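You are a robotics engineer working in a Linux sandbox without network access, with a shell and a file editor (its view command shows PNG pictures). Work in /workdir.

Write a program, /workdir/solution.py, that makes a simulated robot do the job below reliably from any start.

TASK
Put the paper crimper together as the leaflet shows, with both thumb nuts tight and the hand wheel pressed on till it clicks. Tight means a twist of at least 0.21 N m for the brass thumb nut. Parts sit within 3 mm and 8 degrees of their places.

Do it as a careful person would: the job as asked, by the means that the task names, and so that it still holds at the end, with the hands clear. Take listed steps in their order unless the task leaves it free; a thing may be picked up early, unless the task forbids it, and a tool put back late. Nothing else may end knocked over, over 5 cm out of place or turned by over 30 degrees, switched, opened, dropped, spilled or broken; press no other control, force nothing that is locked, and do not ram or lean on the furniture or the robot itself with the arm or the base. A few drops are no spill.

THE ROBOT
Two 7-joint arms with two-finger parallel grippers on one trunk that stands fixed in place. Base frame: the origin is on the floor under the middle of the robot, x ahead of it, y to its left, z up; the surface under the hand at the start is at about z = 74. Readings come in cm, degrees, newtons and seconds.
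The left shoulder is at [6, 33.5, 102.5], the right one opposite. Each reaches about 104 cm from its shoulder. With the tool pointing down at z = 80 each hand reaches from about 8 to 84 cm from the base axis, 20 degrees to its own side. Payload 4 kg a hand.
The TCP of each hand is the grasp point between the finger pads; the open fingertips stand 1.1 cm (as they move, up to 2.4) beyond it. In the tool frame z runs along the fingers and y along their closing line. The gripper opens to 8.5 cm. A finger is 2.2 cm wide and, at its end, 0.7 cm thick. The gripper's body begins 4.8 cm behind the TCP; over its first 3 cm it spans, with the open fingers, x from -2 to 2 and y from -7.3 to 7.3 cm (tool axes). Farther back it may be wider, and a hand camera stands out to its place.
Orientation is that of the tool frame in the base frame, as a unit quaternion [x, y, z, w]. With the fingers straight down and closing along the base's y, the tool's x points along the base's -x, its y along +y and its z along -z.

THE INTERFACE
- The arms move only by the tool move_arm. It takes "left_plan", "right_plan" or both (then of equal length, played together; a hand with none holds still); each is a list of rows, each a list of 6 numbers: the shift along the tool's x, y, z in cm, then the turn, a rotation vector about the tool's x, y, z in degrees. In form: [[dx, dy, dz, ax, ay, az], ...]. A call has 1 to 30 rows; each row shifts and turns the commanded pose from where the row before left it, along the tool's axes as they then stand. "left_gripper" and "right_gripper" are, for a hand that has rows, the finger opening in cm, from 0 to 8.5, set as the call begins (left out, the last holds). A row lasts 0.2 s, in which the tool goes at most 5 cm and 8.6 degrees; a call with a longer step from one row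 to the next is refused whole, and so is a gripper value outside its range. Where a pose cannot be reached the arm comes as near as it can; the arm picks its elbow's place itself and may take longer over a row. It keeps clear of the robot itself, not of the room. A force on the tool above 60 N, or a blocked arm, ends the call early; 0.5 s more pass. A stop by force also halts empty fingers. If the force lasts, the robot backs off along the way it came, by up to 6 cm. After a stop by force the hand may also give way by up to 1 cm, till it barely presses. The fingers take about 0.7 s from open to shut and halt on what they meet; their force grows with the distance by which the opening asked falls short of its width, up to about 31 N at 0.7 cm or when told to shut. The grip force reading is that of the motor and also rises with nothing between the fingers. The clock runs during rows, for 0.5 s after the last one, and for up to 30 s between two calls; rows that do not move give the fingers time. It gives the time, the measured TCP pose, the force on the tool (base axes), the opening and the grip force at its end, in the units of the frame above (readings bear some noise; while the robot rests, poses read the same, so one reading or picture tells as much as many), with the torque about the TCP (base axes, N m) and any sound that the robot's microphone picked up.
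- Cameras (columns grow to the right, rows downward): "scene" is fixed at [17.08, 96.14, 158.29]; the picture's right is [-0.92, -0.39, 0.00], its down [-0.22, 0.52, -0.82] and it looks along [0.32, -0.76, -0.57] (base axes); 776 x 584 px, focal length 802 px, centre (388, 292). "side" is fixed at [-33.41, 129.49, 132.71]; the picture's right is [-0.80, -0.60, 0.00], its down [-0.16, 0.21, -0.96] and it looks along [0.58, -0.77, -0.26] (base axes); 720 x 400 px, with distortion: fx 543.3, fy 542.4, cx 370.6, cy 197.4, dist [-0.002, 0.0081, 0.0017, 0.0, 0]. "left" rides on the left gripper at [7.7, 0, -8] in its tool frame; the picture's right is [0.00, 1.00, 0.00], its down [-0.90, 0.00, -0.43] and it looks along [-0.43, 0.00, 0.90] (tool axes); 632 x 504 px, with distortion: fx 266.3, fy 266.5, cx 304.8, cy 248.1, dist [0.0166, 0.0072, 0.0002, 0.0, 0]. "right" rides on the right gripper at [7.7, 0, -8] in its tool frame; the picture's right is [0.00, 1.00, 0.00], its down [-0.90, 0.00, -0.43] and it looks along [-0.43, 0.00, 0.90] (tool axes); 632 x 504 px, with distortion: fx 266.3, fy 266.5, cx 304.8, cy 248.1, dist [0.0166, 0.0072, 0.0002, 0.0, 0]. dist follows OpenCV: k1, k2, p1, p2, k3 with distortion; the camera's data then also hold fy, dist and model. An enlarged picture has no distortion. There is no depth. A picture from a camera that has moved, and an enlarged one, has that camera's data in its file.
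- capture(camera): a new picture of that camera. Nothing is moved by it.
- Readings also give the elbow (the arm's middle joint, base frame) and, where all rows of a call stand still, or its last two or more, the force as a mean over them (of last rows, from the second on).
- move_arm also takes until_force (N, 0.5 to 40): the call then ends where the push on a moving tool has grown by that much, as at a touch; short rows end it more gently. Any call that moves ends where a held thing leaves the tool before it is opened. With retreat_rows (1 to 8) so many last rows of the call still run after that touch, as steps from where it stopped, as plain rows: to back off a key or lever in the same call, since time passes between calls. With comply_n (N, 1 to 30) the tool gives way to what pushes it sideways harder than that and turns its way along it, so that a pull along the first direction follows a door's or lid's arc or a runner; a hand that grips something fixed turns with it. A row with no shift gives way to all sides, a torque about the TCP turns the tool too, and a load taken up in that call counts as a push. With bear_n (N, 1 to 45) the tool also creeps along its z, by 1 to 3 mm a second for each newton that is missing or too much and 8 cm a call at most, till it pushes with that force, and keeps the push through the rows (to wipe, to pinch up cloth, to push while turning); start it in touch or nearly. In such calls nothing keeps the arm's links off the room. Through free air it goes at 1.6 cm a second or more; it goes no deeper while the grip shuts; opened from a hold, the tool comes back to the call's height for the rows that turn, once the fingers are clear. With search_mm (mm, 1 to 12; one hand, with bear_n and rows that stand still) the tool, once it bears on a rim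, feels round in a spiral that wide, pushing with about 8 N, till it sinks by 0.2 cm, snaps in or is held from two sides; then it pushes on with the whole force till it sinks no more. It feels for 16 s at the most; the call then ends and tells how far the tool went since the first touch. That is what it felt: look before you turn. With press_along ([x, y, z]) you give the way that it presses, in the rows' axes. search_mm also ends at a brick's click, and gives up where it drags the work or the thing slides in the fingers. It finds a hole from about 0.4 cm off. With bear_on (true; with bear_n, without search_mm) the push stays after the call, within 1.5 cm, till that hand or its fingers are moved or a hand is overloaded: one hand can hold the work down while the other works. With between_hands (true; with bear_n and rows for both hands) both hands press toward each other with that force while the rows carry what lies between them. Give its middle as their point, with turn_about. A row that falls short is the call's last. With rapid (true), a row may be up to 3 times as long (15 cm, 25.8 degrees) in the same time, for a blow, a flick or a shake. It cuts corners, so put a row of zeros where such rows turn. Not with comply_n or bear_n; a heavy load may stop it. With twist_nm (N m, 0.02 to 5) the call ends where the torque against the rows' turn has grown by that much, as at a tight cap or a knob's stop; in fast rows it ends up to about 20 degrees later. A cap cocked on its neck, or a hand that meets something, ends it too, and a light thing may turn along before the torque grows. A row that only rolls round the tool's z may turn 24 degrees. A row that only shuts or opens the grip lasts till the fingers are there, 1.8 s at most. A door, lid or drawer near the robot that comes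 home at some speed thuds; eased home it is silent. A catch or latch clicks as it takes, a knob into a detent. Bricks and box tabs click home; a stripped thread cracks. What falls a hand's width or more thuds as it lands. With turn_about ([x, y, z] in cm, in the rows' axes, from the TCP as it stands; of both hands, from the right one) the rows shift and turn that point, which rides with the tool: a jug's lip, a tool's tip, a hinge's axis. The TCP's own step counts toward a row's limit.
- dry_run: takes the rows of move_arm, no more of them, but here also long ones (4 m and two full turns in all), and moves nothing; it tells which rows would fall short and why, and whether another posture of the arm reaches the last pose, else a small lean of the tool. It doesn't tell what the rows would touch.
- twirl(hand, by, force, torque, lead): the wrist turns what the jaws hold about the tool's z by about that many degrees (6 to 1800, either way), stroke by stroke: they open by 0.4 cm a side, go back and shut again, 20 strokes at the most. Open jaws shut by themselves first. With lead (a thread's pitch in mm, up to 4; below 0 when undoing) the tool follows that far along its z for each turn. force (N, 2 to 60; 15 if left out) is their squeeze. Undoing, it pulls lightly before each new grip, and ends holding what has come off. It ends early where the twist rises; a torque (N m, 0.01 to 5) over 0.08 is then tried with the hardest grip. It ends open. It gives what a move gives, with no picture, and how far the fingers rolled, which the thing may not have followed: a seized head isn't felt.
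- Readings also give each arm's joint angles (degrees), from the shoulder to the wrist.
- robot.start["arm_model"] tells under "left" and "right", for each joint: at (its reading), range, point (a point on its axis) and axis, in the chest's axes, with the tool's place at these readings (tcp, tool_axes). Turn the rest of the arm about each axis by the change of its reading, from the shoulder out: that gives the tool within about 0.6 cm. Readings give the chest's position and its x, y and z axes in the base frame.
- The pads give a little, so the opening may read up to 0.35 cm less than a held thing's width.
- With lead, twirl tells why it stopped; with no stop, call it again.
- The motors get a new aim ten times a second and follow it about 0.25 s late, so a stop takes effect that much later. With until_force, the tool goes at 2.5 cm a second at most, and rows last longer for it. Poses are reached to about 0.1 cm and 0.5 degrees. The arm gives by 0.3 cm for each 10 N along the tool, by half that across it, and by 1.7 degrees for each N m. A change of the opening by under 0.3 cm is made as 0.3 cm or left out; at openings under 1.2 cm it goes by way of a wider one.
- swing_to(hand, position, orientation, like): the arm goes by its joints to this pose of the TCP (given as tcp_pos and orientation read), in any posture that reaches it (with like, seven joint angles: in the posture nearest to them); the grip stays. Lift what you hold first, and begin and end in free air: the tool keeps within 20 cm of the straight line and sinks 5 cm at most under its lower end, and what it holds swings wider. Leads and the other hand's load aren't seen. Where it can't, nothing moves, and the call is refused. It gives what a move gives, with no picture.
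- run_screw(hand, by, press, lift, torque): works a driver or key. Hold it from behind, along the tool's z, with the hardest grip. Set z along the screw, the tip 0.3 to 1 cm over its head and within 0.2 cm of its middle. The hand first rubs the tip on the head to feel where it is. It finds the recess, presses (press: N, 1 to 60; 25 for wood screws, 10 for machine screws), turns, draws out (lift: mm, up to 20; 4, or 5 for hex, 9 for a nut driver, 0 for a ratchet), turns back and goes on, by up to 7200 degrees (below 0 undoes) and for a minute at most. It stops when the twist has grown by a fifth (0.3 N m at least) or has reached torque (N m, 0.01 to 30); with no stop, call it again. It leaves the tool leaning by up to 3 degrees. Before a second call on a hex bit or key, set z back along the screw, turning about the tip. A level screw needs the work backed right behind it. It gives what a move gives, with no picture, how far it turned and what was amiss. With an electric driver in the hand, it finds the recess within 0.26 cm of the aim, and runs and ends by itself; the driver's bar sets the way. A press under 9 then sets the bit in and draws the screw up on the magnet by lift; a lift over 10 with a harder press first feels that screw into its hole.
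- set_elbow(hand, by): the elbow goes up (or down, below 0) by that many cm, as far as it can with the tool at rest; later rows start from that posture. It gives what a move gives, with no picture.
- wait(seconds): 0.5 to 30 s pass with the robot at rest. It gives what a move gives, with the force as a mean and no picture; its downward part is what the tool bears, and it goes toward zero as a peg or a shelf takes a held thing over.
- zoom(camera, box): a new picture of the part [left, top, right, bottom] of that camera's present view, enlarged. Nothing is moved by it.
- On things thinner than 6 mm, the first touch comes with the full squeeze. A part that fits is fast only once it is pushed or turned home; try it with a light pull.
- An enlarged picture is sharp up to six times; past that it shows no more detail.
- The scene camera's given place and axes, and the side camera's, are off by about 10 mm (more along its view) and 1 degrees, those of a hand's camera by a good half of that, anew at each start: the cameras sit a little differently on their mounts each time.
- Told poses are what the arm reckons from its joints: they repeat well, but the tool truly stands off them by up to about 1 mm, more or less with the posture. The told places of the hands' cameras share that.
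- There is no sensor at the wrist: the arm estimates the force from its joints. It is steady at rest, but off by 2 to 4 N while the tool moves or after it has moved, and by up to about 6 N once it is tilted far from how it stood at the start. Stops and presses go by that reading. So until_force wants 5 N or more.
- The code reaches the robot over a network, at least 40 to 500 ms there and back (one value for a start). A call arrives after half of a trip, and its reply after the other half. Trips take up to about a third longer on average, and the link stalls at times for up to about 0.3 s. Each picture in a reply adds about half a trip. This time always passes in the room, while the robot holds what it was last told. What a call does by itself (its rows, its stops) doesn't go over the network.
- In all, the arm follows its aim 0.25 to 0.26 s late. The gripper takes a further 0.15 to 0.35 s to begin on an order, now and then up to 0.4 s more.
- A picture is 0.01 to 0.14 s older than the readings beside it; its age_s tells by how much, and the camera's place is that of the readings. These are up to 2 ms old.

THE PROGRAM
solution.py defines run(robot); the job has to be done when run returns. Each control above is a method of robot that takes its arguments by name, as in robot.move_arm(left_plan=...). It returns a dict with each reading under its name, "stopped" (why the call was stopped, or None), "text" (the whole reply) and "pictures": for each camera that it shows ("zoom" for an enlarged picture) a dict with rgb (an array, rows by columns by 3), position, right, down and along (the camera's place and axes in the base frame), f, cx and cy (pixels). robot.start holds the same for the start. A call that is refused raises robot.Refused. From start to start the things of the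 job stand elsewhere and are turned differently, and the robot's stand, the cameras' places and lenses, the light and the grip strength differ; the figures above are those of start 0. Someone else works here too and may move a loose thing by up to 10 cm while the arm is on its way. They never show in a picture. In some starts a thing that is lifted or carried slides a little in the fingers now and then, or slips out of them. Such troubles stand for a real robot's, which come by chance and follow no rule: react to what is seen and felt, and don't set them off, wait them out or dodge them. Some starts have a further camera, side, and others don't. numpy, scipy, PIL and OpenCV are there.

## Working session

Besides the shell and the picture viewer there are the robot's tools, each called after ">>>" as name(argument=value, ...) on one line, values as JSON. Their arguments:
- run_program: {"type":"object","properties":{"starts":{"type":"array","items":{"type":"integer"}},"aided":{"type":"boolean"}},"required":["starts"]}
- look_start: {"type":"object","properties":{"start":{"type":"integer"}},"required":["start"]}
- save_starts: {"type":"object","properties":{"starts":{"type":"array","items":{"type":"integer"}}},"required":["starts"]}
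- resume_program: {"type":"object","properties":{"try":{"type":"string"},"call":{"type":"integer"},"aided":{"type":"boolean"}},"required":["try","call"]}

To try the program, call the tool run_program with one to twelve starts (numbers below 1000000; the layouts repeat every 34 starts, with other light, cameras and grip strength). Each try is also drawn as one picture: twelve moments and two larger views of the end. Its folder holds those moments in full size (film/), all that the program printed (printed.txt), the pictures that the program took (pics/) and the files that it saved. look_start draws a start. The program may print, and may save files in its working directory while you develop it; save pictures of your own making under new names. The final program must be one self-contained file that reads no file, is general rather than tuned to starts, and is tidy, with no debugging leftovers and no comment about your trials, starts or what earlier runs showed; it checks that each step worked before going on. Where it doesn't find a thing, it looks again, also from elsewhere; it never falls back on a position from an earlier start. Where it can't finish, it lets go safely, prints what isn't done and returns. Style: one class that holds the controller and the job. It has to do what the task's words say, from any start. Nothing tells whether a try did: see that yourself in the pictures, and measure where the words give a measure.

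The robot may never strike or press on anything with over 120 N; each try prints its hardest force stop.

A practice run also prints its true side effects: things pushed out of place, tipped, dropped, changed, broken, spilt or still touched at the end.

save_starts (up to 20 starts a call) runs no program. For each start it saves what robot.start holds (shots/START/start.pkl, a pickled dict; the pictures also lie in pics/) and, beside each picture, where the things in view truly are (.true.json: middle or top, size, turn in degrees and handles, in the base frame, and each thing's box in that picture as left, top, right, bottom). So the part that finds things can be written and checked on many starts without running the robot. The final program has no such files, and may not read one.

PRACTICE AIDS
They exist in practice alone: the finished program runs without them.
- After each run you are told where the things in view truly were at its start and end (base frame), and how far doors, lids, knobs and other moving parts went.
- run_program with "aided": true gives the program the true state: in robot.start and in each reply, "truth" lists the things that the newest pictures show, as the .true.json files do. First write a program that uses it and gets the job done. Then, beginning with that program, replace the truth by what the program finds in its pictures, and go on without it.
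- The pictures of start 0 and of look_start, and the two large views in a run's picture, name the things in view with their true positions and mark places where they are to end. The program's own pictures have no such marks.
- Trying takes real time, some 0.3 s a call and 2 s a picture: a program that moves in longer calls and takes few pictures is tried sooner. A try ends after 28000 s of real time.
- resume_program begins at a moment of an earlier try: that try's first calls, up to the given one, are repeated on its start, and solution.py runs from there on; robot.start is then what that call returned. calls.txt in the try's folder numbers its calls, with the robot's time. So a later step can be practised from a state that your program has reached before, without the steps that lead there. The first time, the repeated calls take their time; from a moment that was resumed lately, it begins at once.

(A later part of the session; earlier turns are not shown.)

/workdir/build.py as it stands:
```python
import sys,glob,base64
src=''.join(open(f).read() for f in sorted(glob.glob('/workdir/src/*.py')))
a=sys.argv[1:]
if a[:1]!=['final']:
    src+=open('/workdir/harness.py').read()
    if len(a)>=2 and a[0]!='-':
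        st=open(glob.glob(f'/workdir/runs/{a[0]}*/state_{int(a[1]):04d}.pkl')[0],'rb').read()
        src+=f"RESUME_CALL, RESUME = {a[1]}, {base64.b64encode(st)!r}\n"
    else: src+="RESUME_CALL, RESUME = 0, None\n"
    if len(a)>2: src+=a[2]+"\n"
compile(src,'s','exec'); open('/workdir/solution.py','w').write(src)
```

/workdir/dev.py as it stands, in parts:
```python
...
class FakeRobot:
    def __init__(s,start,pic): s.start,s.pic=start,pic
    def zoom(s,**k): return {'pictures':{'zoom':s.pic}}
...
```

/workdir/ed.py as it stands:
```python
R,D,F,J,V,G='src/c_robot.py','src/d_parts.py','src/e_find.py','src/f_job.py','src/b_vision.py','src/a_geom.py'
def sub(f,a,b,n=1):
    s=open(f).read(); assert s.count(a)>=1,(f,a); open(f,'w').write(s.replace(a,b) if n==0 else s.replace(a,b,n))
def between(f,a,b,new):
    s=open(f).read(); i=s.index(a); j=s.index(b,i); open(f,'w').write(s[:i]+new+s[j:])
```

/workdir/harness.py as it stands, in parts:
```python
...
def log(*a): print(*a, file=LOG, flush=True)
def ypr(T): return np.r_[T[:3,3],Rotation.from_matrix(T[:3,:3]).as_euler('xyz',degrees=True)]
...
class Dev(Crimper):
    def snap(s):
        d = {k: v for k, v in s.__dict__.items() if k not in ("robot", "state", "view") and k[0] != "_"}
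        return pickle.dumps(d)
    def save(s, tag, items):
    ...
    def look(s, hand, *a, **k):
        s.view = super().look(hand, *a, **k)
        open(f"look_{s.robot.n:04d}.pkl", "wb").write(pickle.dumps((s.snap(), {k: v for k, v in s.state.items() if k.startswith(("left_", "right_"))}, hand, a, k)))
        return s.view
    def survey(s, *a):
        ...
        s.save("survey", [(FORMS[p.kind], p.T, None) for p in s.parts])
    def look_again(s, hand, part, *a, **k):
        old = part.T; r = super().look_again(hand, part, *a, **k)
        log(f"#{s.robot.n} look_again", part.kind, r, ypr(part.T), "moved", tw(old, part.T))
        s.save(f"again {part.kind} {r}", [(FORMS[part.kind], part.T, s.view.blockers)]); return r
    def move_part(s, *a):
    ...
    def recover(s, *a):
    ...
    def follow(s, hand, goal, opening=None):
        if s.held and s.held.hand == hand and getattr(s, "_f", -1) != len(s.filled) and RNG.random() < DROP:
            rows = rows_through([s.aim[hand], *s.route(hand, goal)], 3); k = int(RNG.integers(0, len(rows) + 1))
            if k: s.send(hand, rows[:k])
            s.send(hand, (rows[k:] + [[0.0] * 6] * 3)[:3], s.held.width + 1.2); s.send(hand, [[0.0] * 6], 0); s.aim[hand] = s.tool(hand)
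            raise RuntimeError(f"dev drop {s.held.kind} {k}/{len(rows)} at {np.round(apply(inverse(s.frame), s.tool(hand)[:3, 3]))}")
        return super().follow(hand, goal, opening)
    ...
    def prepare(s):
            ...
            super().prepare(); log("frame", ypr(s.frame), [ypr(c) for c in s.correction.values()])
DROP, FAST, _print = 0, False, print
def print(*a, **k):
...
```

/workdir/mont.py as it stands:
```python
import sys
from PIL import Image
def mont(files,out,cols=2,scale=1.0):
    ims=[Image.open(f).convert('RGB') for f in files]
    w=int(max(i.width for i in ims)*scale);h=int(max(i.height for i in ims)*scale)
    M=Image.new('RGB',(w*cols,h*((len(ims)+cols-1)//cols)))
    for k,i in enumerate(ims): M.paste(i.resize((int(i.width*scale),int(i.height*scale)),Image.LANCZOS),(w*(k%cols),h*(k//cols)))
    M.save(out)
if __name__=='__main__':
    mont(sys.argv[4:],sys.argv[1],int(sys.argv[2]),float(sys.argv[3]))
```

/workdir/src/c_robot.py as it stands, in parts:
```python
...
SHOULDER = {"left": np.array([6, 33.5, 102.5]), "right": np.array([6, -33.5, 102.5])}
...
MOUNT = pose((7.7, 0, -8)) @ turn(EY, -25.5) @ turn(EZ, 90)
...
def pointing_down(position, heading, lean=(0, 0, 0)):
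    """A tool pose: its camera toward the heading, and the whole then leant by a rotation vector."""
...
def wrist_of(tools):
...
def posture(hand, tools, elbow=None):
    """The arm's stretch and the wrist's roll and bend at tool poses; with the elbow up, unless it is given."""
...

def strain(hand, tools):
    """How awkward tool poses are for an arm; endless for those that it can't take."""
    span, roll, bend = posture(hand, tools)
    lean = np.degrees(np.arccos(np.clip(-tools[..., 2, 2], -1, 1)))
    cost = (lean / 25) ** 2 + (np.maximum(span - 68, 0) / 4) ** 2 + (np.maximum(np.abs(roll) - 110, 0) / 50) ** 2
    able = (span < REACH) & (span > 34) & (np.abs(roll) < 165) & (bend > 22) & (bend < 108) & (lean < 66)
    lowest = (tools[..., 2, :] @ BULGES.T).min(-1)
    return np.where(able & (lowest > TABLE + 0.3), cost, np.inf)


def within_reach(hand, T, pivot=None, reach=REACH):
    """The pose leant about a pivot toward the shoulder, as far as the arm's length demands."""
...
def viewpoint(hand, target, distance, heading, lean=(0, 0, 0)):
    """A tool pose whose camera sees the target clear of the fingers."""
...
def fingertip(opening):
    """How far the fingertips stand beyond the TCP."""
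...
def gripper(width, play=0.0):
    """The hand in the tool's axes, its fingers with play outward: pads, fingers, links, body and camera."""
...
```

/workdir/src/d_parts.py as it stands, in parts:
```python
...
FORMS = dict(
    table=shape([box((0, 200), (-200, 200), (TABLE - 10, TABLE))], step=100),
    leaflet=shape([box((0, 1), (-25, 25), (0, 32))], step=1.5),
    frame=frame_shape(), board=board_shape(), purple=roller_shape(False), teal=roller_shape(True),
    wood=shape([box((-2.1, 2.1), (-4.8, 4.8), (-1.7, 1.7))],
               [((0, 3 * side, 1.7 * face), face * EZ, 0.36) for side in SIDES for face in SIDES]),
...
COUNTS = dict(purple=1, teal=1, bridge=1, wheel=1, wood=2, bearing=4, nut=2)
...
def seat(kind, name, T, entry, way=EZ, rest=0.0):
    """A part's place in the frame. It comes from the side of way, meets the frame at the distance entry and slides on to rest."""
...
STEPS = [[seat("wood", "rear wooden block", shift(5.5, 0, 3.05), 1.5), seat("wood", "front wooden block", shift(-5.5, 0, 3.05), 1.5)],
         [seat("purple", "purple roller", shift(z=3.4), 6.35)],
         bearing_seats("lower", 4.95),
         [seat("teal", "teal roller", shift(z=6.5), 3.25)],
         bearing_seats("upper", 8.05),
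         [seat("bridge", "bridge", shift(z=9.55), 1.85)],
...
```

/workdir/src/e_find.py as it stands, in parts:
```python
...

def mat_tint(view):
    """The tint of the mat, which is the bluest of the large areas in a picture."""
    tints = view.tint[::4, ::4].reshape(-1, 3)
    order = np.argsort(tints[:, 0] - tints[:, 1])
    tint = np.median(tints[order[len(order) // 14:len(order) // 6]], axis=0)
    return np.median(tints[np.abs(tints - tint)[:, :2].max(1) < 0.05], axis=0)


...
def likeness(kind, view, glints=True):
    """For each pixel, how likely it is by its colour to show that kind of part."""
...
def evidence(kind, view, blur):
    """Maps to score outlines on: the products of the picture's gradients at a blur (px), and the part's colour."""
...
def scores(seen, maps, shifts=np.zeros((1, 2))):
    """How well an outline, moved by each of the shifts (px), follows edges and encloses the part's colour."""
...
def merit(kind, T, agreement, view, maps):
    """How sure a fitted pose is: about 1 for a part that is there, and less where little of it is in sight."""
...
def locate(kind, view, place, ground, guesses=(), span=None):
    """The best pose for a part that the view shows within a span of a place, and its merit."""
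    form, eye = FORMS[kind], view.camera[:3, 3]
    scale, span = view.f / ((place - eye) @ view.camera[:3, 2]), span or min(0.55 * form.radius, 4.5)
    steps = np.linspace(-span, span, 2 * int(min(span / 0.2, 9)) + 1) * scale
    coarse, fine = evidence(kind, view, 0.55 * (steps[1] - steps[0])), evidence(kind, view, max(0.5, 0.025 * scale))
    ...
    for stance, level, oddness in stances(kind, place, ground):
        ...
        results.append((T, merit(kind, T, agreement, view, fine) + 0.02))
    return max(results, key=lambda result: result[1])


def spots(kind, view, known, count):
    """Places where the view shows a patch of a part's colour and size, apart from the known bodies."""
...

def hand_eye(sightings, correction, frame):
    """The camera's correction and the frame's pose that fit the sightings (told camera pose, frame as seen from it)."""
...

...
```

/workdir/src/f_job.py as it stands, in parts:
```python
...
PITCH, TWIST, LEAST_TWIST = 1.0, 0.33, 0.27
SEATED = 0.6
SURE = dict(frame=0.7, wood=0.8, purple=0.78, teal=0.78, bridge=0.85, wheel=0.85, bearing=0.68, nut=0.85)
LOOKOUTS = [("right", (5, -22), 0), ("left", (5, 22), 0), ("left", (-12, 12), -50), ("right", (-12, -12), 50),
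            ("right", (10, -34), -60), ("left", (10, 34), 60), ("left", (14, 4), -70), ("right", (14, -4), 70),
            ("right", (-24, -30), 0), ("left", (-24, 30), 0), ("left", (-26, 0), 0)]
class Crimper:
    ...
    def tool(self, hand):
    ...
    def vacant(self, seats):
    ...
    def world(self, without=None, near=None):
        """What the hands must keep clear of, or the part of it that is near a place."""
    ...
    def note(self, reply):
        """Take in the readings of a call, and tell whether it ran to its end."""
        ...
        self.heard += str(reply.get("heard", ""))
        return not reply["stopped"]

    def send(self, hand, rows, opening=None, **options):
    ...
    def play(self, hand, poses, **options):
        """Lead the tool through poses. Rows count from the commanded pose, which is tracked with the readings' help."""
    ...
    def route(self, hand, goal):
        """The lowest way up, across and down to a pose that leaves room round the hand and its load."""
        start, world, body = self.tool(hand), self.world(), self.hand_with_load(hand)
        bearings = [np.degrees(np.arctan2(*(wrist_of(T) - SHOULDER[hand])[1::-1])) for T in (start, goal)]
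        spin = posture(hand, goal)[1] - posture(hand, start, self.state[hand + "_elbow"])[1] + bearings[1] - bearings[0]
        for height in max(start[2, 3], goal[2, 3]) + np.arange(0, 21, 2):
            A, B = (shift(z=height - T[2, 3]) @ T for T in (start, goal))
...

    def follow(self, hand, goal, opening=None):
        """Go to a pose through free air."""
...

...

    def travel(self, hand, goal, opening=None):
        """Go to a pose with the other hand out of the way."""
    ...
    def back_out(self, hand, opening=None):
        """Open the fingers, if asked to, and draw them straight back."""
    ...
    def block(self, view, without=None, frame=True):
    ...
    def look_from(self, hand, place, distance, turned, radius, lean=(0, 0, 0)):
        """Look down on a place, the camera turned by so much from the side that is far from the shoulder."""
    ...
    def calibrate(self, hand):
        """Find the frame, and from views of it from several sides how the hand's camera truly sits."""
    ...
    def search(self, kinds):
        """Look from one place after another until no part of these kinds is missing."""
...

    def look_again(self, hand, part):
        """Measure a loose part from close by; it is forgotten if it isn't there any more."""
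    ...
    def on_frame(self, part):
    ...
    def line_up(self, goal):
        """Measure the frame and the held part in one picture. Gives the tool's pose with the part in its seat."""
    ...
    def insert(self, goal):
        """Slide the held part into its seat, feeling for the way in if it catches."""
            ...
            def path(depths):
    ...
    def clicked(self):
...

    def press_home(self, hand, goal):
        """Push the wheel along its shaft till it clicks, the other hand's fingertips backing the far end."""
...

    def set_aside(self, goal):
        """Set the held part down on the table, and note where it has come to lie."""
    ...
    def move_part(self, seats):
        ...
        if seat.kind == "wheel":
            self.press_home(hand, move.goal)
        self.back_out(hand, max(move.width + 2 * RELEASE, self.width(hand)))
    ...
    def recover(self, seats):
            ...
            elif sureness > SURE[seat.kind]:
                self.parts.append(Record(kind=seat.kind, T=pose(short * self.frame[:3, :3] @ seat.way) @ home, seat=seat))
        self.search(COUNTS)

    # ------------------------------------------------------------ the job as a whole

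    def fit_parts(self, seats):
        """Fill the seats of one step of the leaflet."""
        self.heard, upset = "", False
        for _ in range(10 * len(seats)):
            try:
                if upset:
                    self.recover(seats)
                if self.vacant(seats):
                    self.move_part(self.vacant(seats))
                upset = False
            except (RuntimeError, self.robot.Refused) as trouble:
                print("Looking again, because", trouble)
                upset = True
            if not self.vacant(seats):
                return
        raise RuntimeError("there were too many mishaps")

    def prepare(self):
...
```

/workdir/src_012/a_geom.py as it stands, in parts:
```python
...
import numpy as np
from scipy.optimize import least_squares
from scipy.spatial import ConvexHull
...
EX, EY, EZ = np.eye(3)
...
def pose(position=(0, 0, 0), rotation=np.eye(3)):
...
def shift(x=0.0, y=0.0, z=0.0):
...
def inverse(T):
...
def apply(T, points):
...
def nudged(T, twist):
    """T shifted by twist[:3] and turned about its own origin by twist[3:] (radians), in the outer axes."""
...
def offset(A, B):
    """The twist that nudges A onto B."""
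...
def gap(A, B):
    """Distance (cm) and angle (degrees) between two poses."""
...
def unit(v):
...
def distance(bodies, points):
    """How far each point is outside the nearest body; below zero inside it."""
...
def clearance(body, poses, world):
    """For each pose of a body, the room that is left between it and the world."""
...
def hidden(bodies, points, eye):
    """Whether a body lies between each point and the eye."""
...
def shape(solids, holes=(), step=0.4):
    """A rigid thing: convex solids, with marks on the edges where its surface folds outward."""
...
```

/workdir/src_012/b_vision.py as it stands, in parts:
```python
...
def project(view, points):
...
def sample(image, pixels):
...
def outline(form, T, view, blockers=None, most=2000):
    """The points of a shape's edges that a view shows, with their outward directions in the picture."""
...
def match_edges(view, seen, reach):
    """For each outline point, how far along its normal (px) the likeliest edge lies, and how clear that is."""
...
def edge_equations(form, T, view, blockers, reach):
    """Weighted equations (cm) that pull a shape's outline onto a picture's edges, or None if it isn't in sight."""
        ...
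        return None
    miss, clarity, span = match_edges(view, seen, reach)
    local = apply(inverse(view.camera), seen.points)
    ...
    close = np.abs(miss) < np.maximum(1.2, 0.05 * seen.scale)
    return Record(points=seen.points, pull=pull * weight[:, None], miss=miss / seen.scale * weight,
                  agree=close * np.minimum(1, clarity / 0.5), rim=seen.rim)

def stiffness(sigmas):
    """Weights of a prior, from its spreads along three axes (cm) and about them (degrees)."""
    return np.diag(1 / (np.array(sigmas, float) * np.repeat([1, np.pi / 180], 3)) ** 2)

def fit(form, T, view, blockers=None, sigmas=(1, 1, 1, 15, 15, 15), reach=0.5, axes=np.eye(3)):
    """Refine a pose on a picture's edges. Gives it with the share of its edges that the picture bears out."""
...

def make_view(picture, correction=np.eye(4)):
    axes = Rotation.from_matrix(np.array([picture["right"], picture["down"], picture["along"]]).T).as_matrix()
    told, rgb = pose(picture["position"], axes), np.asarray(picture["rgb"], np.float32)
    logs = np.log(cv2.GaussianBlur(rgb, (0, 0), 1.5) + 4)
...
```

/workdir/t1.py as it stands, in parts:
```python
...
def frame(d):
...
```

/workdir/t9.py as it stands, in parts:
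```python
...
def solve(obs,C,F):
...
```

```bash
cd /workdir; grep -v "^  #" runs/017_start8/log.txt | cut -c1-220 | sed -n 12,60p; ls runs/017_start8/ | grep -E "^(ov|state)" | tr '\n' ' '
```

```text
survey ('left', array([ 5.48, -0.05]), 1, 32) {'purple': 1, 'teal': 1, 'wheel': 1, 'wood': 1, 'bearing': 1, 'nut': 1}
survey ('right', (5, -22), 0) {'purple': 1, 'bearing': 1}
survey ('left', (5, 22), 0) {}
  found [('wood', [-9.9, 21.1, 1.7, -8.9, -1.3, 73.1], False), ('wood', [-17.9, 0.4, 0.8, 0.0, 0.1, -0.5], False)]
#57 CHOOSE front wooden block left c0.1 w4.2 pick 50/-47/39 l0 put 60/-54/55 l0 tcp [ 0.   -0.   -1.04] cam [-0. -1.] 0.1s
#59 look_again wood True [41.41 -1.13 75.74 -0.26 -0.28 -0.31] moved [-0.19 -0.08  0.05 -0.25 -0.37  0.21]
#66 held wood score 0.86 moved [ 0.03  0.09 -0.01 -0.04 -0.09 -0.09]
#66 line_up frame [-0.06  0.09  0.07 -0.03 -0.12  0.24] home [  54.04   -1.36   79.01 -179.84   -0.16  -89.91] off [ 0.04 -0.11  2.27 -0.01  0.16 -0.25]
#69 held wood score 0.87 moved [-0.01 -0.02  0.05 -0.03  0.16  0.04]
#69 line_up frame [-0.06  0.11  0.05  0.04 -0.08  0.2 ] home [  54.02   -1.35   79.05 -179.85    0.07  -89.91] off [ 0.04 -0.04  0.05 -0.15 -0.1   0.23]
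#72 inspect front wooden block short 0.06 sure 1.13 frame [-0.07  0.08  0.   -0.13 -0.07  0.21]
#72 CHOOSE rear wooden block left c0.3 w4.2 pick 45/4/33 l2 put 67/114/64 l8 tcp [ 0.    0.14 -1.03] cam [0.   0.99] 0.0s
#74 look_again wood True [49.57 19.5  76.58 -9.23 -2.83 72.11] moved [-0.07 -0.11  0.05  1.39 -0.77 -0.93]
PRINT Looking again, because dev drop wood 22/27 at [ 6.  0. 10.]
#86 inspect rear wooden block short 1.84 sure 0.21 frame [-0.    0.04  0.05  0.09  0.01 -0.18]
survey ('left', array([5.55, 0.02]), 0, 32) {'purple': 1, 'teal': 1, 'bridge': 1, 'wheel': 1, 'bearing': 2, 'nut': 1}
survey ('right', array([5.55, 0.02]), 1, 32) {'purple': 1, 'teal': 1, 'bridge': 1, 'wheel': 1, 'bearing': 2, 'nut': 1}
survey ('right', (5, -22), 0) {'purple': 1, 'bridge': 1, 'bearing': 2}
survey ('left', (5, 22), 0) {}
  found [('wood', [9.5, -2.0, 2.5, -0.3, 28.1, 0.1], False)]
PRINT Looking again, because no rear wooden block is found within reach
#101 inspect rear wooden block short 1.83 sure 0.22 frame [ 0.01  0.06  0.04  0.09  0.02 -0.17]
survey ('left', array([5.55, 0.02]), 0, 32) {'purple': 1, 'teal': 1, 'bridge': 1, 'wheel': 1, 'bearing': 2, 'nut': 1}
survey ('right', array([5.55, 0.02]), 1, 32) {'purple': 1, 'teal': 1, 'bridge': 1, 'wheel': 1, 'bearing': 2, 'nut': 1}
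survey ('right', (5, -22), 0) {'purple': 1, 'bridge': 1, 'bearing': 2}
survey ('left', (5, 22), 0) {}
  found [('wood', [9.5, -2.0, 2.5, -0.2, 28.1, 0.1], False)]
PRINT Looking again, because no rear wooden block is found within reach
#116 inspect rear wooden block short 1.84 sure 0.22 frame [ 0.    0.06  0.03  0.09  0.02 -0.15]
survey ('left', array([5.55, 0.02]), 0, 32) {'purple': 1, 'teal': 1, 'bridge': 1, 'wheel': 1, 'bearing': 2, 'nut': 1}
survey ('right', array([5.55, 0.02]), 1, 32) {'purple': 1, 'teal': 1, 'bridge': 1, 'wheel': 1, 'bearing': 1, 'nut': 1}
survey ('right', (5, -22), 0) {'purple': 1, 'bridge': 1, 'bearing': 1}
survey ('left', (5, 22), 0) {}
  found [('wood', [9.5, -2.0, 2.5, -0.3, 28.1, 0.1], False)]
#127 CHOOSE TABLE bearing right c0.4 w1.9 pick 67/76/69 l0 put 48/93/39 l0 tcp [ 0.   2.6 -0. ] cam [-0.71  0.71] 1.6s
#130 look_again bearing False [ 68.67 -10.27  76.75  90.04   0.   -83.23] moved [0. 0. 0. 0. 0. 0.]
PRINT Looking again, because no rear wooden block is found within reach
#133 inspect rear wooden block short 1.83 sure 0.20 frame [-0.02  0.03  0.03  0.1   0.04 -0.19]
survey ('left', array([5.55, 0.02]), 0, 32) {'purple': 1, 'teal': 1, 'bridge': 1, 'wheel': 1, 'bearing': 2, 'nut': 1}
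survey ('right', array([5.55, 0.02]), 1, 32) {'purple': 1, 'teal': 1, 'bridge': 1, 'wheel': 1, 'bearing': 2, 'nut': 1}
survey ('right', (5, -22), 0) {'purple': 1, 'bridge': 1, 'bearing': 2}
survey ('left', (5, 22), 0) {}
  found [('wood', [9.5, -2.0, 2.5, -0.3, 27.9, 0.1], False)]
PRINT Looking again, because no rear wooden block is found within reach
PRINT in fit_parts
    self.recover(seats)
    ~~~~~~~~~~~~^^^^^^^
  File "solution.py", line 1426, in recover
    if s._n > 4: raise ValueError("dev: too many troubles")
ov_0011_survey.jpg ov_0024_survey.jpg ov_0027_again.jpg ov_0036_held.jpg ov_0040_again.jpg ov_0043_inspect.jpg ov_0046_inspect.jpg ov_0048_survey.jpg ov_0051_survey.jpg ov_0054_survey.jpg ov_0057_survey.jpg ov_0059_again.jpg ov_0066_held.jpg ov_0069_held.jpg ov_0072_inspect.jpg ov_0074_again.jpg ov_0086_inspect.jpg ov_0089_survey.jpg ov_0092_survey.jpg ov_0094_survey.jpg ov_0097_survey.jpg ov_0101_inspect.jpg ov_0104_survey.jpg ov_0107_survey.jpg ov_0109_survey.jpg ov_0112_survey.jpg ov_0116_inspect.jpg ov_0119_survey.jpg ov_0122_survey.jpg ov_0124_survey.jpg ov_0127_survey.jpg ov_0130_again.jpg ov_0133_inspect.jpg ov_0136_survey.jpg ov_0139_survey.jpg ov_0141_survey.jpg ov_0144_survey.jpg state_0024.pkl state_0034.pkl state_0057.pkl state_0072.pkl state_0081.pkl state_0097.pkl state_0112.pkl state_0127.pkl state_0130.pkl state_0144.pkl 
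```

```bash
cd /workdir; grep -E "look_again [a-z]* False" runs/01[27]*/log.txt | cut -c6-120; python3 - <<'E'
import re,glob,numpy as np
for f in sorted(glob.glob('/workdir/runs/01[27]*/log.txt')):
    L=[l for l in open(f) if not l.startswith('  #')]
    for i,l in enumerate(L):
        m=re.match(r'#(\d+) look_again (\w+) True \[(.*?)\] moved \[(.*?)\]',l)
        if m and 'CHOOSE' in L[i-1]:
            v=np.array(m[4].split(),float)
            if np.linalg.norm(v[:3])>0.6 or np.linalg.norm(v[3:])>12: print(f[14:-8],l.strip())
E
grep -v "^  #" runs/017_start14/log.txt | cut -c1-220 | tail -22 | head -14; ls runs/017_start14/ | grep -E "^(ov|state)" | tail -22| tr '\n' ' '
```

```text
012_start1/log.txt:#53 look_again wood False [ 57.82  12.67  76.17   0.12 -14.64  -6.02] moved [0. 0. 0. 0. 0. 0.]
017_start12/log.txt:#24 look_again wood False [49.67 18.01 76.6  -0.01 -0.18 -9.37] moved [0. 0. 0. 0. 0. 0.]
017_start8/log.txt:#130 look_again bearing False [ 68.67 -10.27  76.75  90.04   0.   -83.23] moved [0. 0. 0. 0. 0. 
017_start9/log.txt:#39 look_again wood False [ 61.82 -13.99  76.58  -0.13   0.21 -53.73] moved [0. 0. 0. 0. 0. 0.]
012_start2 #182 look_again nut True [ 50.76  -5.19  75.69   0.     0.05 -93.35] moved [  0.18  -0.04   0.04   0.04  -0.01 -14.04]
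017_start4 #249 look_again bearing True [  51.85    3.15   75.04 -179.93   -0.08  -89.94] moved [ 0.15  0.52 -0.81 -3.54 89.89 -3.61]
017_start6 #229 look_again bearing True [ 44.98   7.89  75.15 -26.58 -89.92  30.28] moved [  0.3   -0.93  -0.7  -68.64 -67.81 -63.48]
017_start9 #212 look_again bearing True [ 51.43   3.34  75.04 179.97  -0.05 -90.14] moved [ 0.31  0.4  -0.81 -1.15 90.06 -1.48]
017_start9 #240 look_again bearing True [ 51.59   3.67  75.15 158.08  89.77 -81.84] moved [   0.03   -0.02    0.06    0.06   -0.3  -178.69]
    ~~~~~~~~~~~~^^^^^^^
  File "solution.py", line 1426, in recover
    if s._n > 4: raise ValueError("dev: too many troubles")
                 ^^^^^^^^^^^^^^^^^^^^^^^^^^^^^^^^^^^^^^^^^^
ValueError: dev: too many troubles

Traceback (most recent call last):
  File "solution.py", line 1452, in run
    job.run()
    ~~~~~~~^^
  File "solution.py", line 1339, in run
    self.fit_parts(seats)
    ~~~~~~~~~~~~~~^^^^^^^
  File "solution.py", line 1318, in fit_parts
ov_0128_inspect.jpg ov_0131_survey.jpg ov_0134_survey.jpg ov_0136_survey.jpg ov_0139_survey.jpg ov_0141_again.jpg ov_0148_held.jpg ov_0155_held.jpg ov_0157_held.jpg state_0022.pkl state_0031.pkl state_0050.pkl state_0066.pkl state_0082.pkl state_0097.pkl state_0113.pkl state_0123.pkl state_0139.pkl state_0157.pkl state_0160.pkl state_0161.pkl state_0162.pkl 
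```

```bash
cd /workdir; grep -v "^  #" runs/017_start14/log.txt | cut -c1-200 | grep -A8 "dev drop bearing"; cd runs/017_start14; python3 ../../mont.py ../../v/a.png 2 1 ov_0128_inspect.jpg ov_0131_survey.jpg ov_0134_survey.jpg ov_0148_held.jpg
```

```text
PRINT Looking again, because dev drop bearing 21/25 at [-1. -7. 15.]
#128 inspect lower right bearing block short 2.94 sure 0.43 frame [-0.02  0.04  0.05  0.1   0.02 -0.17]
survey ('left', array([-0.09, -7.4 ]), 0, 32) {'teal': 1, 'bridge': 1, 'wheel': 1, 'bearing': 3, 'nut': 1}
survey ('right', array([-0.09, -7.4 ]), 1, 32) {'teal': 1, 'bridge': 1, 'wheel': 1, 'bearing': 2, 'nut': 1}
survey ('right', (5, -22), 0) {'bridge': 1, 'bearing': 2}
survey ('left', (5, 22), 0) {}
  found [('bearing', [0.2, -7.5, 5.6, 90.2, -0.0, 75.6], False), ('bearing', [6.2, 35.3, 0.9, 0.1, 0.0, -59.3], False), ('bearing', [-10.7, 26.8, 0.3, -17.1, -0.2, 19.6], False)]
#139 CHOOSE lower right bearing block left c3.0 w3.7 pick 54/-6/51 l19 put 71/-147/74 l7 tcp [-0.33 -0.   -2.48] cam [-0.99  0.  ] 2.6s
#141 look_again bearing True [ 58.8   30.16  75.32 -15.89  -0.27  18.56] moved [-0.01 -0.1   0.09  1.21  0.33 -0.99]
```

View /workdir/v/a.png

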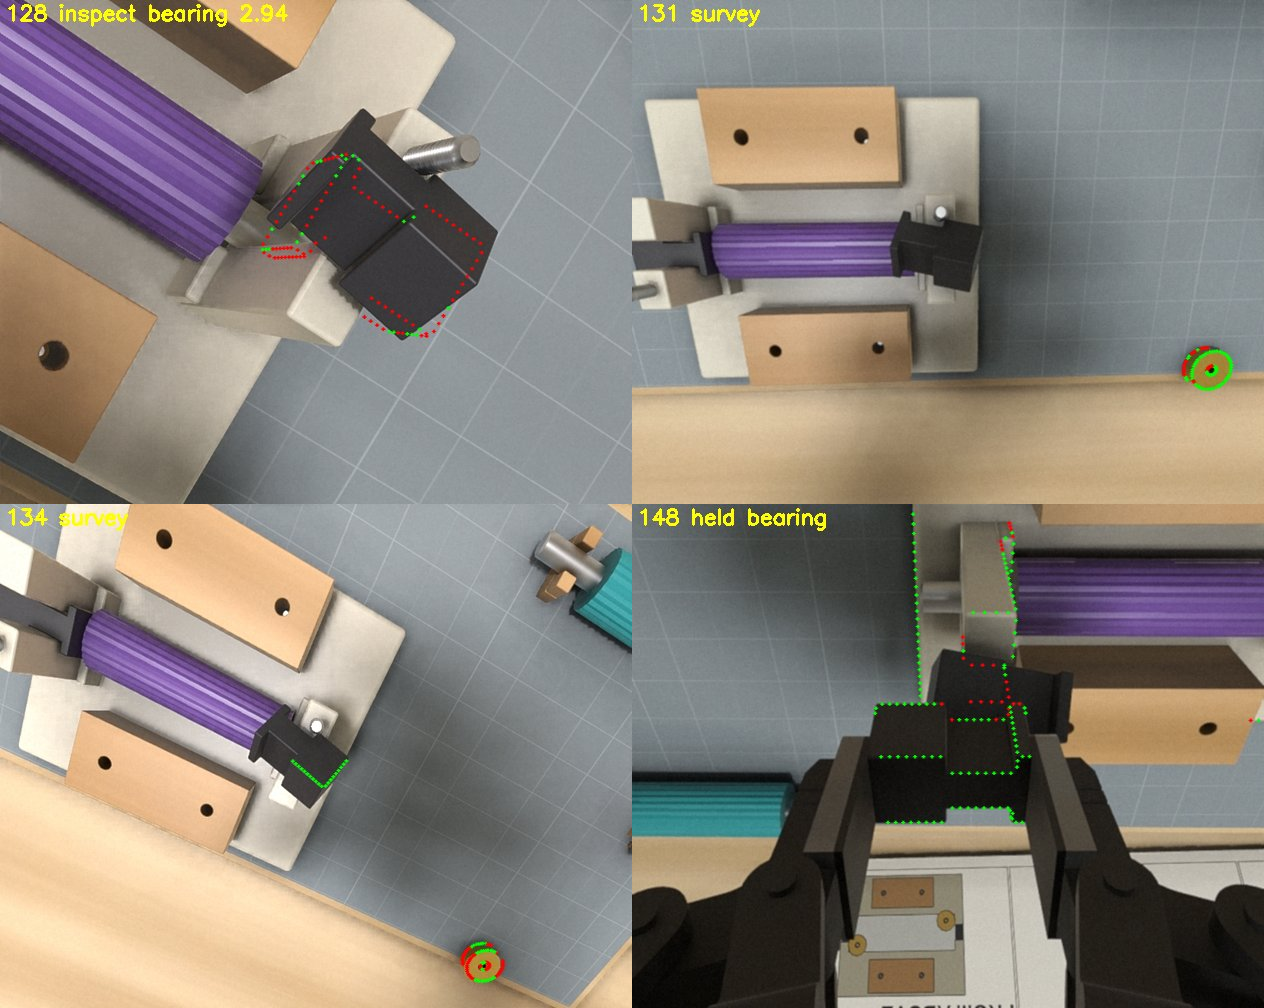

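```bash
cd /workdir; cp -r src src_017; cat > /tmp/e.py <<'E'
import sys; sys.path.insert(0,'/workdir')
from ed import *
# nut flip, mat tint
sub(F,'''    return max(results, key=lambda result: result[1])


def spots''','''    # The boss of an upturned nut is brass on brass, so that pose earns less merit than it deserves.
    return max(results, key=lambda result: result[1] + 0.17 * (kind == "nut" and result[0][2, 2] < -0.7))


def spots''')
sub(F,'''    return np.median(tints[np.abs(tints - tint)[:, :2].max(1) < 0.05], axis=0)''','''    misses = np.abs(tints - tint)[:, :2].max(1)
    return np.median(tints[misses < misses.min() + 0.05], axis=0)''')
# arm postures
sub(R,'''def strain(hand''','''def bearing_of(hand, T):
    """The direction from the shoulder to the wrist, in degrees about the upright."""
    return np.degrees(np.arctan2(*(wrist_of(T) - SHOULDER[hand])[1::-1]))


def easy_joints(hand, T):
    """Roughly the joint angles that reach a tool pose with the elbow up."""
    _, roll, bend = posture(hand, T)
    side = 1 if hand == "right" else -1
    return [float(angle) for angle in (side * bearing_of(hand, T), 40, -15, 65, 15, bend, side * roll)]


def elbow_sag(hand, T, elbow):
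    """How far the elbow is below a posture near the top of its circle, if it has swung well out of that."""
    along = unit(wrist_of(T) - SHOULDER[hand])
    up, out = unit(EZ - along * along[2]), elbow - SHOULDER[hand]
    out = out - along * (out @ along)
    return 0.95 * np.linalg.norm(out) * up[2] - out[2] if unit(out) @ up < 0.75 else 0


def strain(hand''')
sub(J,'''        return not reply["stopped"]
''','''        return not reply["stopped"] and not any("out of reach" in name for name in reply)
''')
sub(J,'''        bearings = [np.degrees(np.arctan2(*(wrist_of(T) - SHOULDER[hand])[1::-1])) for T in (start, goal)]
        spin = posture(hand, goal)[1] - posture(hand, start, self.state[hand + "_elbow"])[1] + bearings[1] - bearings[0]
''','''        roll = posture(hand, start, self.state[hand + "_elbow"])[1]
        spin = posture(hand, goal)[1] - roll + bearing_of(hand, goal) - bearing_of(hand, start)
''')
between(J,'    def follow(self','    def travel(self','''    def raise_elbow(self, hand):
        sag = elbow_sag(hand, self.tool(hand), self.state[hand + "_elbow"])
        if sag > 1:
            self.note(self.robot.set_elbow(hand=hand, by=float(sag)))

    def unwind(self, hand):
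        """Bring an arm whose joints have run out of range back to an easy posture, high over the table."""
        self.play(hand, [within_reach(hand, shift(z=max(104 - self.aim[hand][2, 3], 0)) @ self.aim[hand])])
        if self.tool(hand)[2, 3] < 94:
            raise RuntimeError(f"the {hand} arm can't get clear")
        goal = shift(z=5) @ REST[hand]
        self.note(self.robot.swing_to(hand=hand, position=goal[:3, 3].tolist(), like=easy_joints(hand, goal),
                                      orientation=Rotation.from_matrix(goal[:3, :3]).as_quat().tolist()))
        self.aim[hand] = self.tool(hand)

    def follow(self, hand, goal, opening=None):
        """Go to a pose through free air."""
        if opening and clearance(gripper(opening), self.tool(hand)[None], self.world())[0] < 0.3:
            self.back_out(hand)
        self.raise_elbow(hand)
        if not self.play(hand, self.route(hand, goal), opening=opening) and not self.state["stopped"]:
            if gap(self.tool(hand), goal)[0] > 2:
                self.unwind(hand)
                self.play(hand, self.route(hand, goal), opening=opening)
        if self.state["stopped"] or gap(self.tool(hand), goal)[0] > 2:
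            raise RuntimeError(f"the {hand} arm fell short on its way")
        self.raise_elbow(hand)

    def park(self, hand):
        if hand not in self.parked:
            self.follow(hand, REST[hand])
            self.parked.add(hand)

''')
sub(J,'''SEATED = 0.6
''','''SEATED, GIVE = 0.6, 0.07
REST = {"left": pointing_down((42, 52, 99), 0), "right": pointing_down((42, -52, 99), 0)}
''')
between(J,'    def press_home(self','    def set_aside(self','''    def squeeze(self, force, idle):
        """Step both hands along the rollers, so that each comes nearer to pushing toward the other with a force."""
        plans = {}
        for hand, way in (("right", self.frame[:3, 1]), ("left", -self.frame[:3, 1])):
            push = way @ (idle[hand] - self.state[hand + "_wrist_force"])
            step = np.clip(GIVE * (force - push), -0.6, 0.35) * way @ self.tool(hand)[:3, :3]
            plans[hand + "_plan"] = [[*step.tolist(), 0.0, 0.0, 0.0], [0.0] * 6, [0.0] * 6]
        self.note(self.robot.move_arm(**plans))
        self.aim = {hand: self.tool(hand) for hand in SHOULDER}

    def press_home(self, goal):
        """Push the wheel along its shaft till it clicks, the left fingertips pushing back on the far bearing block."""
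        way, tip = self.frame[:3, 1], apply(self.frame, (0, 9.35, 7.9))
        backing = within_reach("left", pointing_down(tip, 90, -0.35 * EX) @ shift(1.1, 0, -fingertip(0)), tip, 71)
        self.follow("left", pose(2.5 * way) @ backing, 0)
        self.play("left", [pose(step * way) @ backing for step in (1.5, 0.8, 0.4, 0.2, 0)], until_force=7)
        idle = {hand: np.array(self.state[hand + "_wrist_force"]) for hand in SHOULDER}
        for force in np.r_[3, 3, 6:37:3]:
            if not self.clicked():
                self.squeeze(force, idle)
        for force in (20, 14, 8, 3, 0, 0):
            self.squeeze(force, idle)
        self.play("left", [pose(step * way) @ self.tool("left") for step in (1, 4)])
        self.park("left")
        if not self.clicked():
            raise RuntimeError("the hand wheel didn't click")
        # The push has shifted the roller within its play; drawing it back to the middle also tries the wheel's hold.
        for _ in range(3):
            excess = np.clip(way @ (self.tool("right") - self.line_up(goal))[:3, 3], -0.3, 0.3)
            if abs(excess) < 0.07:
                break
            self.play("right", [pose(-share * excess * way) @ self.aim["right"] for share in (0.5, 1)], until_force=10)

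''')
sub(J,'self.press_home(hand, move.goal)','self.press_home(move.goal)')
E
python3 /tmp/e.py; grep -n "def prepare" -A20 src/f_job.py
```

```text
618:    def prepare(self):
619-        for hand, place, turned in LOOKOUTS[:2]:
620-            self.calibrate(hand)
621-            self.survey(hand, place, turned)
622-        self.search(COUNTS)
623-
624-    def run(self):
625-        self.prepare()
626-        for seats in STEPS:
627-            if self.vacant(seats):
628-                self.fit_parts(seats)
629-        for hand in SHOULDER:
630-            self.park(hand)
631-
632-
633-def run(robot):
634-    Crimper(robot).run()
```

```bash
cd /workdir; grep -n "fit(" src/*.py | cut -c1-210; grep -n "edge_equations" src/*.py | cut -c1-150; cat t13.py | head -20
```

```text
src/b_vision.py:100:def fit(form, T, view, blockers=None, sigmas=(1, 1, 1, 15, 15, 15), reach=0.5, axes=np.eye(3)):
src/e_find.py:123:        return fit(form, T, view, view.blockers, (2, 2, 2, 1, 1, 5), 3 * reach)
src/e_find.py:130:        T, agreement = fit(form, set_down(form, T, level, eye), view, view.blockers, sigmas, width)
src/e_find.py:159:        T, agreement = fit(form, guess, view, view.blockers, (0.4, 0.4, 0.08, 1.5, 1.5, 4), 0.4)
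src/e_find.py:184:    def misfit(x):
src/f_job.py:215:            T = fit(FORMS["frame"], shift(dx, dy) @ guess, view, view.blockers, (2, 2, 2, 1, 1, 2), 1.5)[0]
src/f_job.py:216:            fits.append(fit(FORMS["frame"], T, view, view.blockers, (2, 2, 2, 1, 1, 2), 0.4))
src/f_job.py:238:        frame, agreement = fit(FORMS["frame"], self.frame, view, view.blockers, (0.15, 0.15, 0.1, 0.15, 0.15, 0.25), 0.35)
src/f_job.py:287:            T, agreement = fit(form, pose(short * way) @ home @ turn(EZ, yaw), view, blockers, sigmas, 0.25)
src/f_job.py:420:            T, agreement = fit(form, tool @ pads @ slide @ inverse(pads) @ held.T, view, view.blockers, sigmas, reach, tool[:3, :3])
src/b_vision.py:80:def edge_equations(form, T, view, blockers, reach):
src/b_vision.py:105:        equations = edge_equations(form, T, view, blockers, width)
from dev import *
import time
def truth_parts(s):
    th={}
    for f in glob.glob(f'shots/{s}/pics/*.true.json'):
        for o in json.load(open(f))['things']: th[(o['name'],tuple(o['centre']))]=o
    F=shift(*(np.array([o for o in th.values() if 'frame' in o['name']][0]['centre'])-[0,0,5.5])); parts=[]
    for o in th.values():
        n=o['name']; c=np.array(o['centre'])
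        for k in HOLDERS:
            if k in n: parts.append(Record(kind=k,T=F@HOLDERS[k],seat=None))
        for k in('wood','bearing','nut'):
            if k in n:
                R=turn(EZ,o['yaw']-90)
                if o['tilt']==90: R=R@ON_SIDE
                elif o['tilt']:
                    l=c[:2]-F[:2,3]-[4.5,0]; ax=np.argmax(np.abs(l)-[14,36]); R=turn(np.cross(EZ,np.eye(3)[ax]*np.sign(l[ax])),o['tilt'])@R
                T=pose(c)@R; lo=apply(T,FORMS[k].corners)[:,2].min(); T[2,3]+=(74 if lo<74.45 else 74.9)-lo
                parts.append(Record(kind=k,T=T,seat=None))
    return F,parts
```

```bash
cd /workdir; cat > /tmp/e.py <<'E'
import sys; sys.path.insert(0,'/workdir')
from ed import *
between(V,'def edge_equations','    miss, clarity, span = match_edges(view, seen, reach)','''def edge_equations(form, T, view, reach):
    """Weighted equations (cm) that pull a shape's outline onto a picture's edges: rows of place, pull, miss and agreement."""
    seen = outline(form, T, view, view.blockers)
    if len(seen.points) < 6:
        return np.zeros((0, 8))
''')
between(V,'    return Record(points=seen.points, pull','\n\ndef stiffness','''    return np.c_[seen.points, pull * weight[:, None], miss / seen.scale * weight, close * np.minimum(1, clarity / 0.5)]
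''')
between(V,'def fit(','\n\ndef make_view','''def fit(form, T, views, sigmas, reach, axes=np.eye(3)):
    """Refine a pose on the edges in some pictures. Gives it with the share of its edges that they bear out."""
    spin = np.kron(np.eye(2), axes)
    prior, guess = spin @ stiffness(sigmas) @ spin.T, T
    for width in np.r_[np.geomspace(reach, min(reach, 0.08), 7), 0.06, 0.06]:
        rows = np.concatenate([edge_equations(form, T, view, width) for view in views])
        if not len(rows):
            return T, 0.0
        J = np.c_[rows[:, 3:6], np.cross(rows[:, :3] - T[:3, 3], rows[:, 3:6])]
        damping = stiffness([width] * 3 + [40 * width] * 3)
        T = nudged(T, np.linalg.solve(prior + damping + J.T @ J, prior @ offset(T, guess) + J.T @ rows[:, 6]))
    return T, float(rows[:, 7].mean())
''')
import re
for f in (F,J):
    s=open(f).read(); s=s.replace(', view, view.blockers, (',', [view], (').replace(', view, view.blockers, sigmas',', [view], sigmas').replace('view, blockers, sigmas, 0.25','[view], sigmas, 0.25'); open(f,'w').write(s)
sub(F,'def hand_eye(','''def carve(kind, views, frame, known):
    """For a grid of points round the frame: how surely all the views that show a point have the part's colour there."""
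    points = apply(frame, GRID)
    shares = np.array([sample(likeness(kind, view), project(view, points)) for view in views])
    live, solid = (shares > 0.3).sum(0) >= 2, np.zeros(GRID.shape[:3])
    if live.any():
        covered = np.array([hidden(view.blockers, points[live], view.camera[:3, 3]) for view in views])
        solid[live] = np.maximum(shares[:, live], covered).min(0) * (covered.sum(0) < 2) * (distance(known, points[live]) > 0.2)
    return solid


def locate_freely(kind, views, frame, known):
    """The best pose, in any attitude, for a part that several views show on or by the frame, and its merit."""
    form, solid = FORMS[kind], carve(kind, views, frame, known)
    blurred = gaussian_filter(solid, 0.35 * form.radius / CELL)
    near = np.linalg.norm(GRID - GRID[np.unravel_index(blurred.argmax(), solid.shape)], axis=3) < 1.3 * form.radius
    if solid[near].sum() < 25:
        return frame, 0.0
    middle = np.average(GRID[near], axis=0, weights=solid[near])
    turned = Rotation.random(12000, random_state=0).as_matrix()
    inner = 0.8 * form.skin[::len(form.skin) // 40] @ turned.transpose(0, 2, 1)
    places = middle + np.array(list(product((-1, 0, 1), repeat=3))) * min(0.2 * form.radius, 0.8)
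    filling = np.array([map_coordinates(solid, ((inner + place - GRID[0, 0, 0]) / CELL).T, order=0).mean(0) for place in places])
    coarse, fine = ([evidence(kind, view, blur) for view in views] for blur in (3, 0.7))
    shifts, ranked = np.array(list(product(range(-12, 13, 4), repeat=2))), []
    for k in np.argsort(-filling.max(0))[:int(3000 / form.radius)]:
        T = frame @ pose(places[filling[:, k].argmax()], turned[k])
        ranked.append((sum(sum(scores(outline(form, T, view, view.blockers, 80), maps, shifts)).max()
                           for view, maps in zip(views, coarse)), T))
    results = []
    for _, T in sorted(ranked, key=lambda entry: -entry[0])[:25]:
        for reach in (0.7, 0.25):
            T, agreement = fit(form, T, views, (1, 1, 1, 15, 15, 15), reach)
        sunk = max(0, -distance(known, apply(T, form.skin)).min() - 0.15)
        results.append((T, np.sort([merit(kind, T, agreement, *pair) for pair in zip(views, fine)])[1:].mean() - 0.5 * sunk))
    return max(results, key=lambda result: result[1])


def hand_eye(''')
sub(F,'''def mat_tint(view):''','''CELL = 0.4
GRID = np.moveaxis(np.mgrid[-15:15:CELL, -16:16:CELL, 0:15:CELL], 0, -1)


def mat_tint(view):''')
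sub(G,'from scipy.optimize','from scipy.ndimage import gaussian_filter, map_coordinates\nfrom scipy.optimize')
between(J,'    def prepare(self):','\n\ndef run(robot)','''    def prepare(self):
        for hand, place, turned in LOOKOUTS[:2]:
            self.calibrate(hand)
            self.survey(hand, place, turned)
        self.search(COUNTS)

    def persist(self, action, *arguments):
        """Try an action up to three times, and tell whether it went through."""
        for _ in range(3):
            try:
                action(*arguments)
                return True
            except self.troubles as trouble:
                print("Trying again, because", trouble)
        return False

    def run(self):
        if self.persist(self.prepare):
            for seats in STEPS:
                if not self.fit_parts(seats):
                    self.persist(self.let_go)
                    break
        for hand in SHOULDER:
            self.persist(self.park, hand)
        undone = [seat.name for seats in STEPS for seat in self.vacant(seats)]
        print("Not fitted: " + ", ".join(undone) if undone else "The crimper is put together.")
''')
between(J,'    def fit_parts(self','    def prepare(self','''    def fit_parts(self, seats):
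        """Fill the seats of one step of the leaflet, and tell whether that worked."""
        self.heard, upset = "", False
        for _ in range(12 * len(seats)):
            try:
                if upset:
                    self.recover(seats)
                if not self.vacant(seats):
                    break
                self.move_part(self.vacant(seats))
                upset = False
            except self.troubles as trouble:
                print("Looking again, because", trouble)
                upset = True
        return not self.vacant(seats)

''')
sub(J,'''        self.aim = {hand: self.tool(hand) for hand in SHOULDER}
        self.correction''','''        self.troubles = (RuntimeError, ValueError, robot.Refused)
        self.aim = {hand: self.tool(hand) for hand in SHOULDER}
        self.correction''')
sub(J,'''    def look_again(self''','''    def search_frame(self, kind):
        """Look at the frame from three sides for a part that has fallen onto it."""
        views = [self.look_from(hand, self.frame[:3, 3] + 4 * EZ, 30, turned, 17, lean) for hand, turned, lean in (
            ("left", 1, -0.45 * EX), ("left", 0, -0.45 * EY), ("right", 1, 0.45 * EX))]
        T, sureness = locate_freely(kind, views, self.frame, self.world(near=self.frame[:3, 3]).bodies)
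        if sureness > SURE[kind]:
            self.parts.append(Record(kind=kind, T=T, seat=None))

    def look_again(self''')
sub(J,'''home, seat=seat))
        self.search(COUNTS)''','''home, seat=seat))
        if self.vacant(seats) and not self.parts:
            self.search_frame(seats[0].kind)
        self.search(COUNTS)''')
# harness
H='harness.py'
sub(H,'''raise ValueError("dev: too many troubles")''','''raise KeyError("dev: too many troubles")''')
sub(H,'''if k not in ("robot", "state", "view")''','''if k not in ("robot", "state", "view", "troubles")''')
sub(H,'''if k.startswith(("left_", "right_"))}, hand, a, k)))''','''if k.startswith(("left_", "right_"))}, hand, a, k)))
        if s.robot.last.get("truth"): pickle.dump(s.robot.last["truth"], open(f"truth_{s.robot.n:04d}.pkl", "wb"))''')
sub(H,'''    def look_again(s''','''    def search_frame(s, kind):
        t = time.process_time(); super().search_frame(kind)
        log(f"#{s.robot.n} search_frame {kind}", [np.round(ypr(inverse(s.frame) @ p.T), 1).tolist() for p in s.parts], f"{time.process_time()-t:.0f}s")
        s.save("frame", [(FORMS[p.kind], p.T, s.view.blockers) for p in s.parts])
    def look_again(s''')
sub(H,'''k = int(RNG.integers(0, len(rows) + 1))''','''k = int(RNG.integers(max(0, len(rows) - LAST), len(rows) + 1))''')
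sub(H,'DROP, FAST, _print = 0, False, print','DROP, FAST, LAST, _print = 0, False, 99, print')
sub(H,'''        if s.held and s.held.hand == hand and getattr(s, "_f", -1) != len(s.filled) and RNG''','''        if s.held and s.held.hand == hand and getattr(s, "_f", -1) != len(s.filled) and (LAST > 50 or s.on_frame(Record(T=goal)) or s.held.kind == "wheel") and RNG''')
sub('dev.py','''    def __init__(s,start,pic)''','''    Refused=KeyError
    def __init__(s,start,pic)''')
E
python3 /tmp/e.py; grep -n "fit(" src/*.py | cut -c1-170; sed -n '/def viewpoint/,/^$/p' src/c_robot.py; export OMP_NUM_THREADS=1; python3 - <<'E'
from dev import *
for fx in (54.5,69.5):
  for fy in (-6.5,8.5):
    for hand,turned,lean in (("left", 1, -0.45 * EX), ("left", 0, -0.45 * EY), ("right", 1, 0.45 * EX)):
        place=np.array([fx,fy,79.]); heading = np.degrees(np.arctan2(*(place - SHOULDER[hand])[1::-1])) * (turned != 0) + turned
        T=viewpoint(hand,place,30,heading,lean); print(fx,fy,hand,(T@MOUNT)[:3,3]-place,np.array(posture(hand,T)),strain(hand,T))
E
```

```text
src/b_vision.py:99:def fit(form, T, views, sigmas, reach, axes=np.eye(3)):
src/e_find.py:127:        return fit(form, T, [view], (2, 2, 2, 1, 1, 5), 3 * reach)
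src/e_find.py:134:        T, agreement = fit(form, set_down(form, T, level, eye), [view], sigmas, width)
src/e_find.py:163:        T, agreement = fit(form, guess, [view], (0.4, 0.4, 0.08, 1.5, 1.5, 4), 0.4)
src/e_find.py:218:            T, agreement = fit(form, T, views, (1, 1, 1, 15, 15, 15), reach)
src/e_find.py:226:    def misfit(x):
src/f_job.py:216:            T = fit(FORMS["frame"], shift(dx, dy) @ guess, [view], (2, 2, 2, 1, 1, 2), 1.5)[0]
src/f_job.py:217:            fits.append(fit(FORMS["frame"], T, [view], (2, 2, 2, 1, 1, 2), 0.4))
src/f_job.py:239:        frame, agreement = fit(FORMS["frame"], self.frame, [view], (0.15, 0.15, 0.1, 0.15, 0.15, 0.25), 0.35)
src/f_job.py:296:            T, agreement = fit(form, pose(short * way) @ home @ turn(EZ, yaw), [view], sigmas, 0.25)
src/f_job.py:429:            T, agreement = fit(form, tool @ pads @ slide @ inverse(pads) @ held.T, [view], sigmas, reach, tool[:3, :3])
def viewpoint(hand, target, distance, heading, lean=(0, 0, 0)):
    """A tool pose whose camera sees the target clear of the fingers."""
    sight = MOUNT[:3, 3] + distance * unit(np.array([-0.1, 0, 1]))
    return within_reach(hand, pointing_down(target, heading, lean) @ pose(-sight), np.array(target, float), 70)

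54.5 -6.5 left [ 2.336 11.31  27.688] [ 52.282 -35.705  57.547] 1.0636292574038042
54.5 -6.5 left [-10.296   0.     28.178] [50.368 79.241 50.801] 1.0636292574038042
54.5 -6.5 right [  2.582 -11.636  27.531] [50.066 41.764 62.757] 1.0636292574038058
54.5 8.5 left [ 2.677 11.795 27.454] [ 49.954 -39.817  63.769] 1.0636292574038042
54.5 8.5 left [-10.296   0.     28.178] [39.521 72.093 39.195] 1.0636292574038042
54.5 8.5 right [  2.222 -11.189  27.746] [52.921 36.962 57.106] 1.0636292574038042
69.5 -6.5 left [ 2.553 11.591 27.552] [ 65.457 -23.417  73.958] 1.0636292574038042
69.5 -6.5 left [-10.296   0.     28.178] [58.314 60.018 52.329] 1.0636292574038042
69.5 -6.5 right [  2.726 -11.889  27.408] [63.623 28.163 76.597] 1.0636292574038042
69.5 8.5 left [ 2.796 12.043 27.334] [ 63.524 -26.15   77.3  ] 1.0636292574038042
69.5 8.5 left [-10.296   0.     28.178] [49.25  49.984 39.234] 1.0636292574038042
69.5 8.5 right [  2.461 -11.462  27.614] [65.985 24.856 74.03 ] 1.0636292574038042
```

```bash
cd /workdir; sed -i 's/("left", 1, -0.45 \* EX), ("left", 0, -0.45 \* EY), ("right", 1, 0.45 \* EX)/("left", 1, -0.5 * EX), ("left", 0, -0.5 * EY), ("right", 1, 0.5 * EX)/' src/f_job.py; python3 build.py - - "DROP, FAST, LAST = 0.45, True, 5"
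```

```text
(no output)
```

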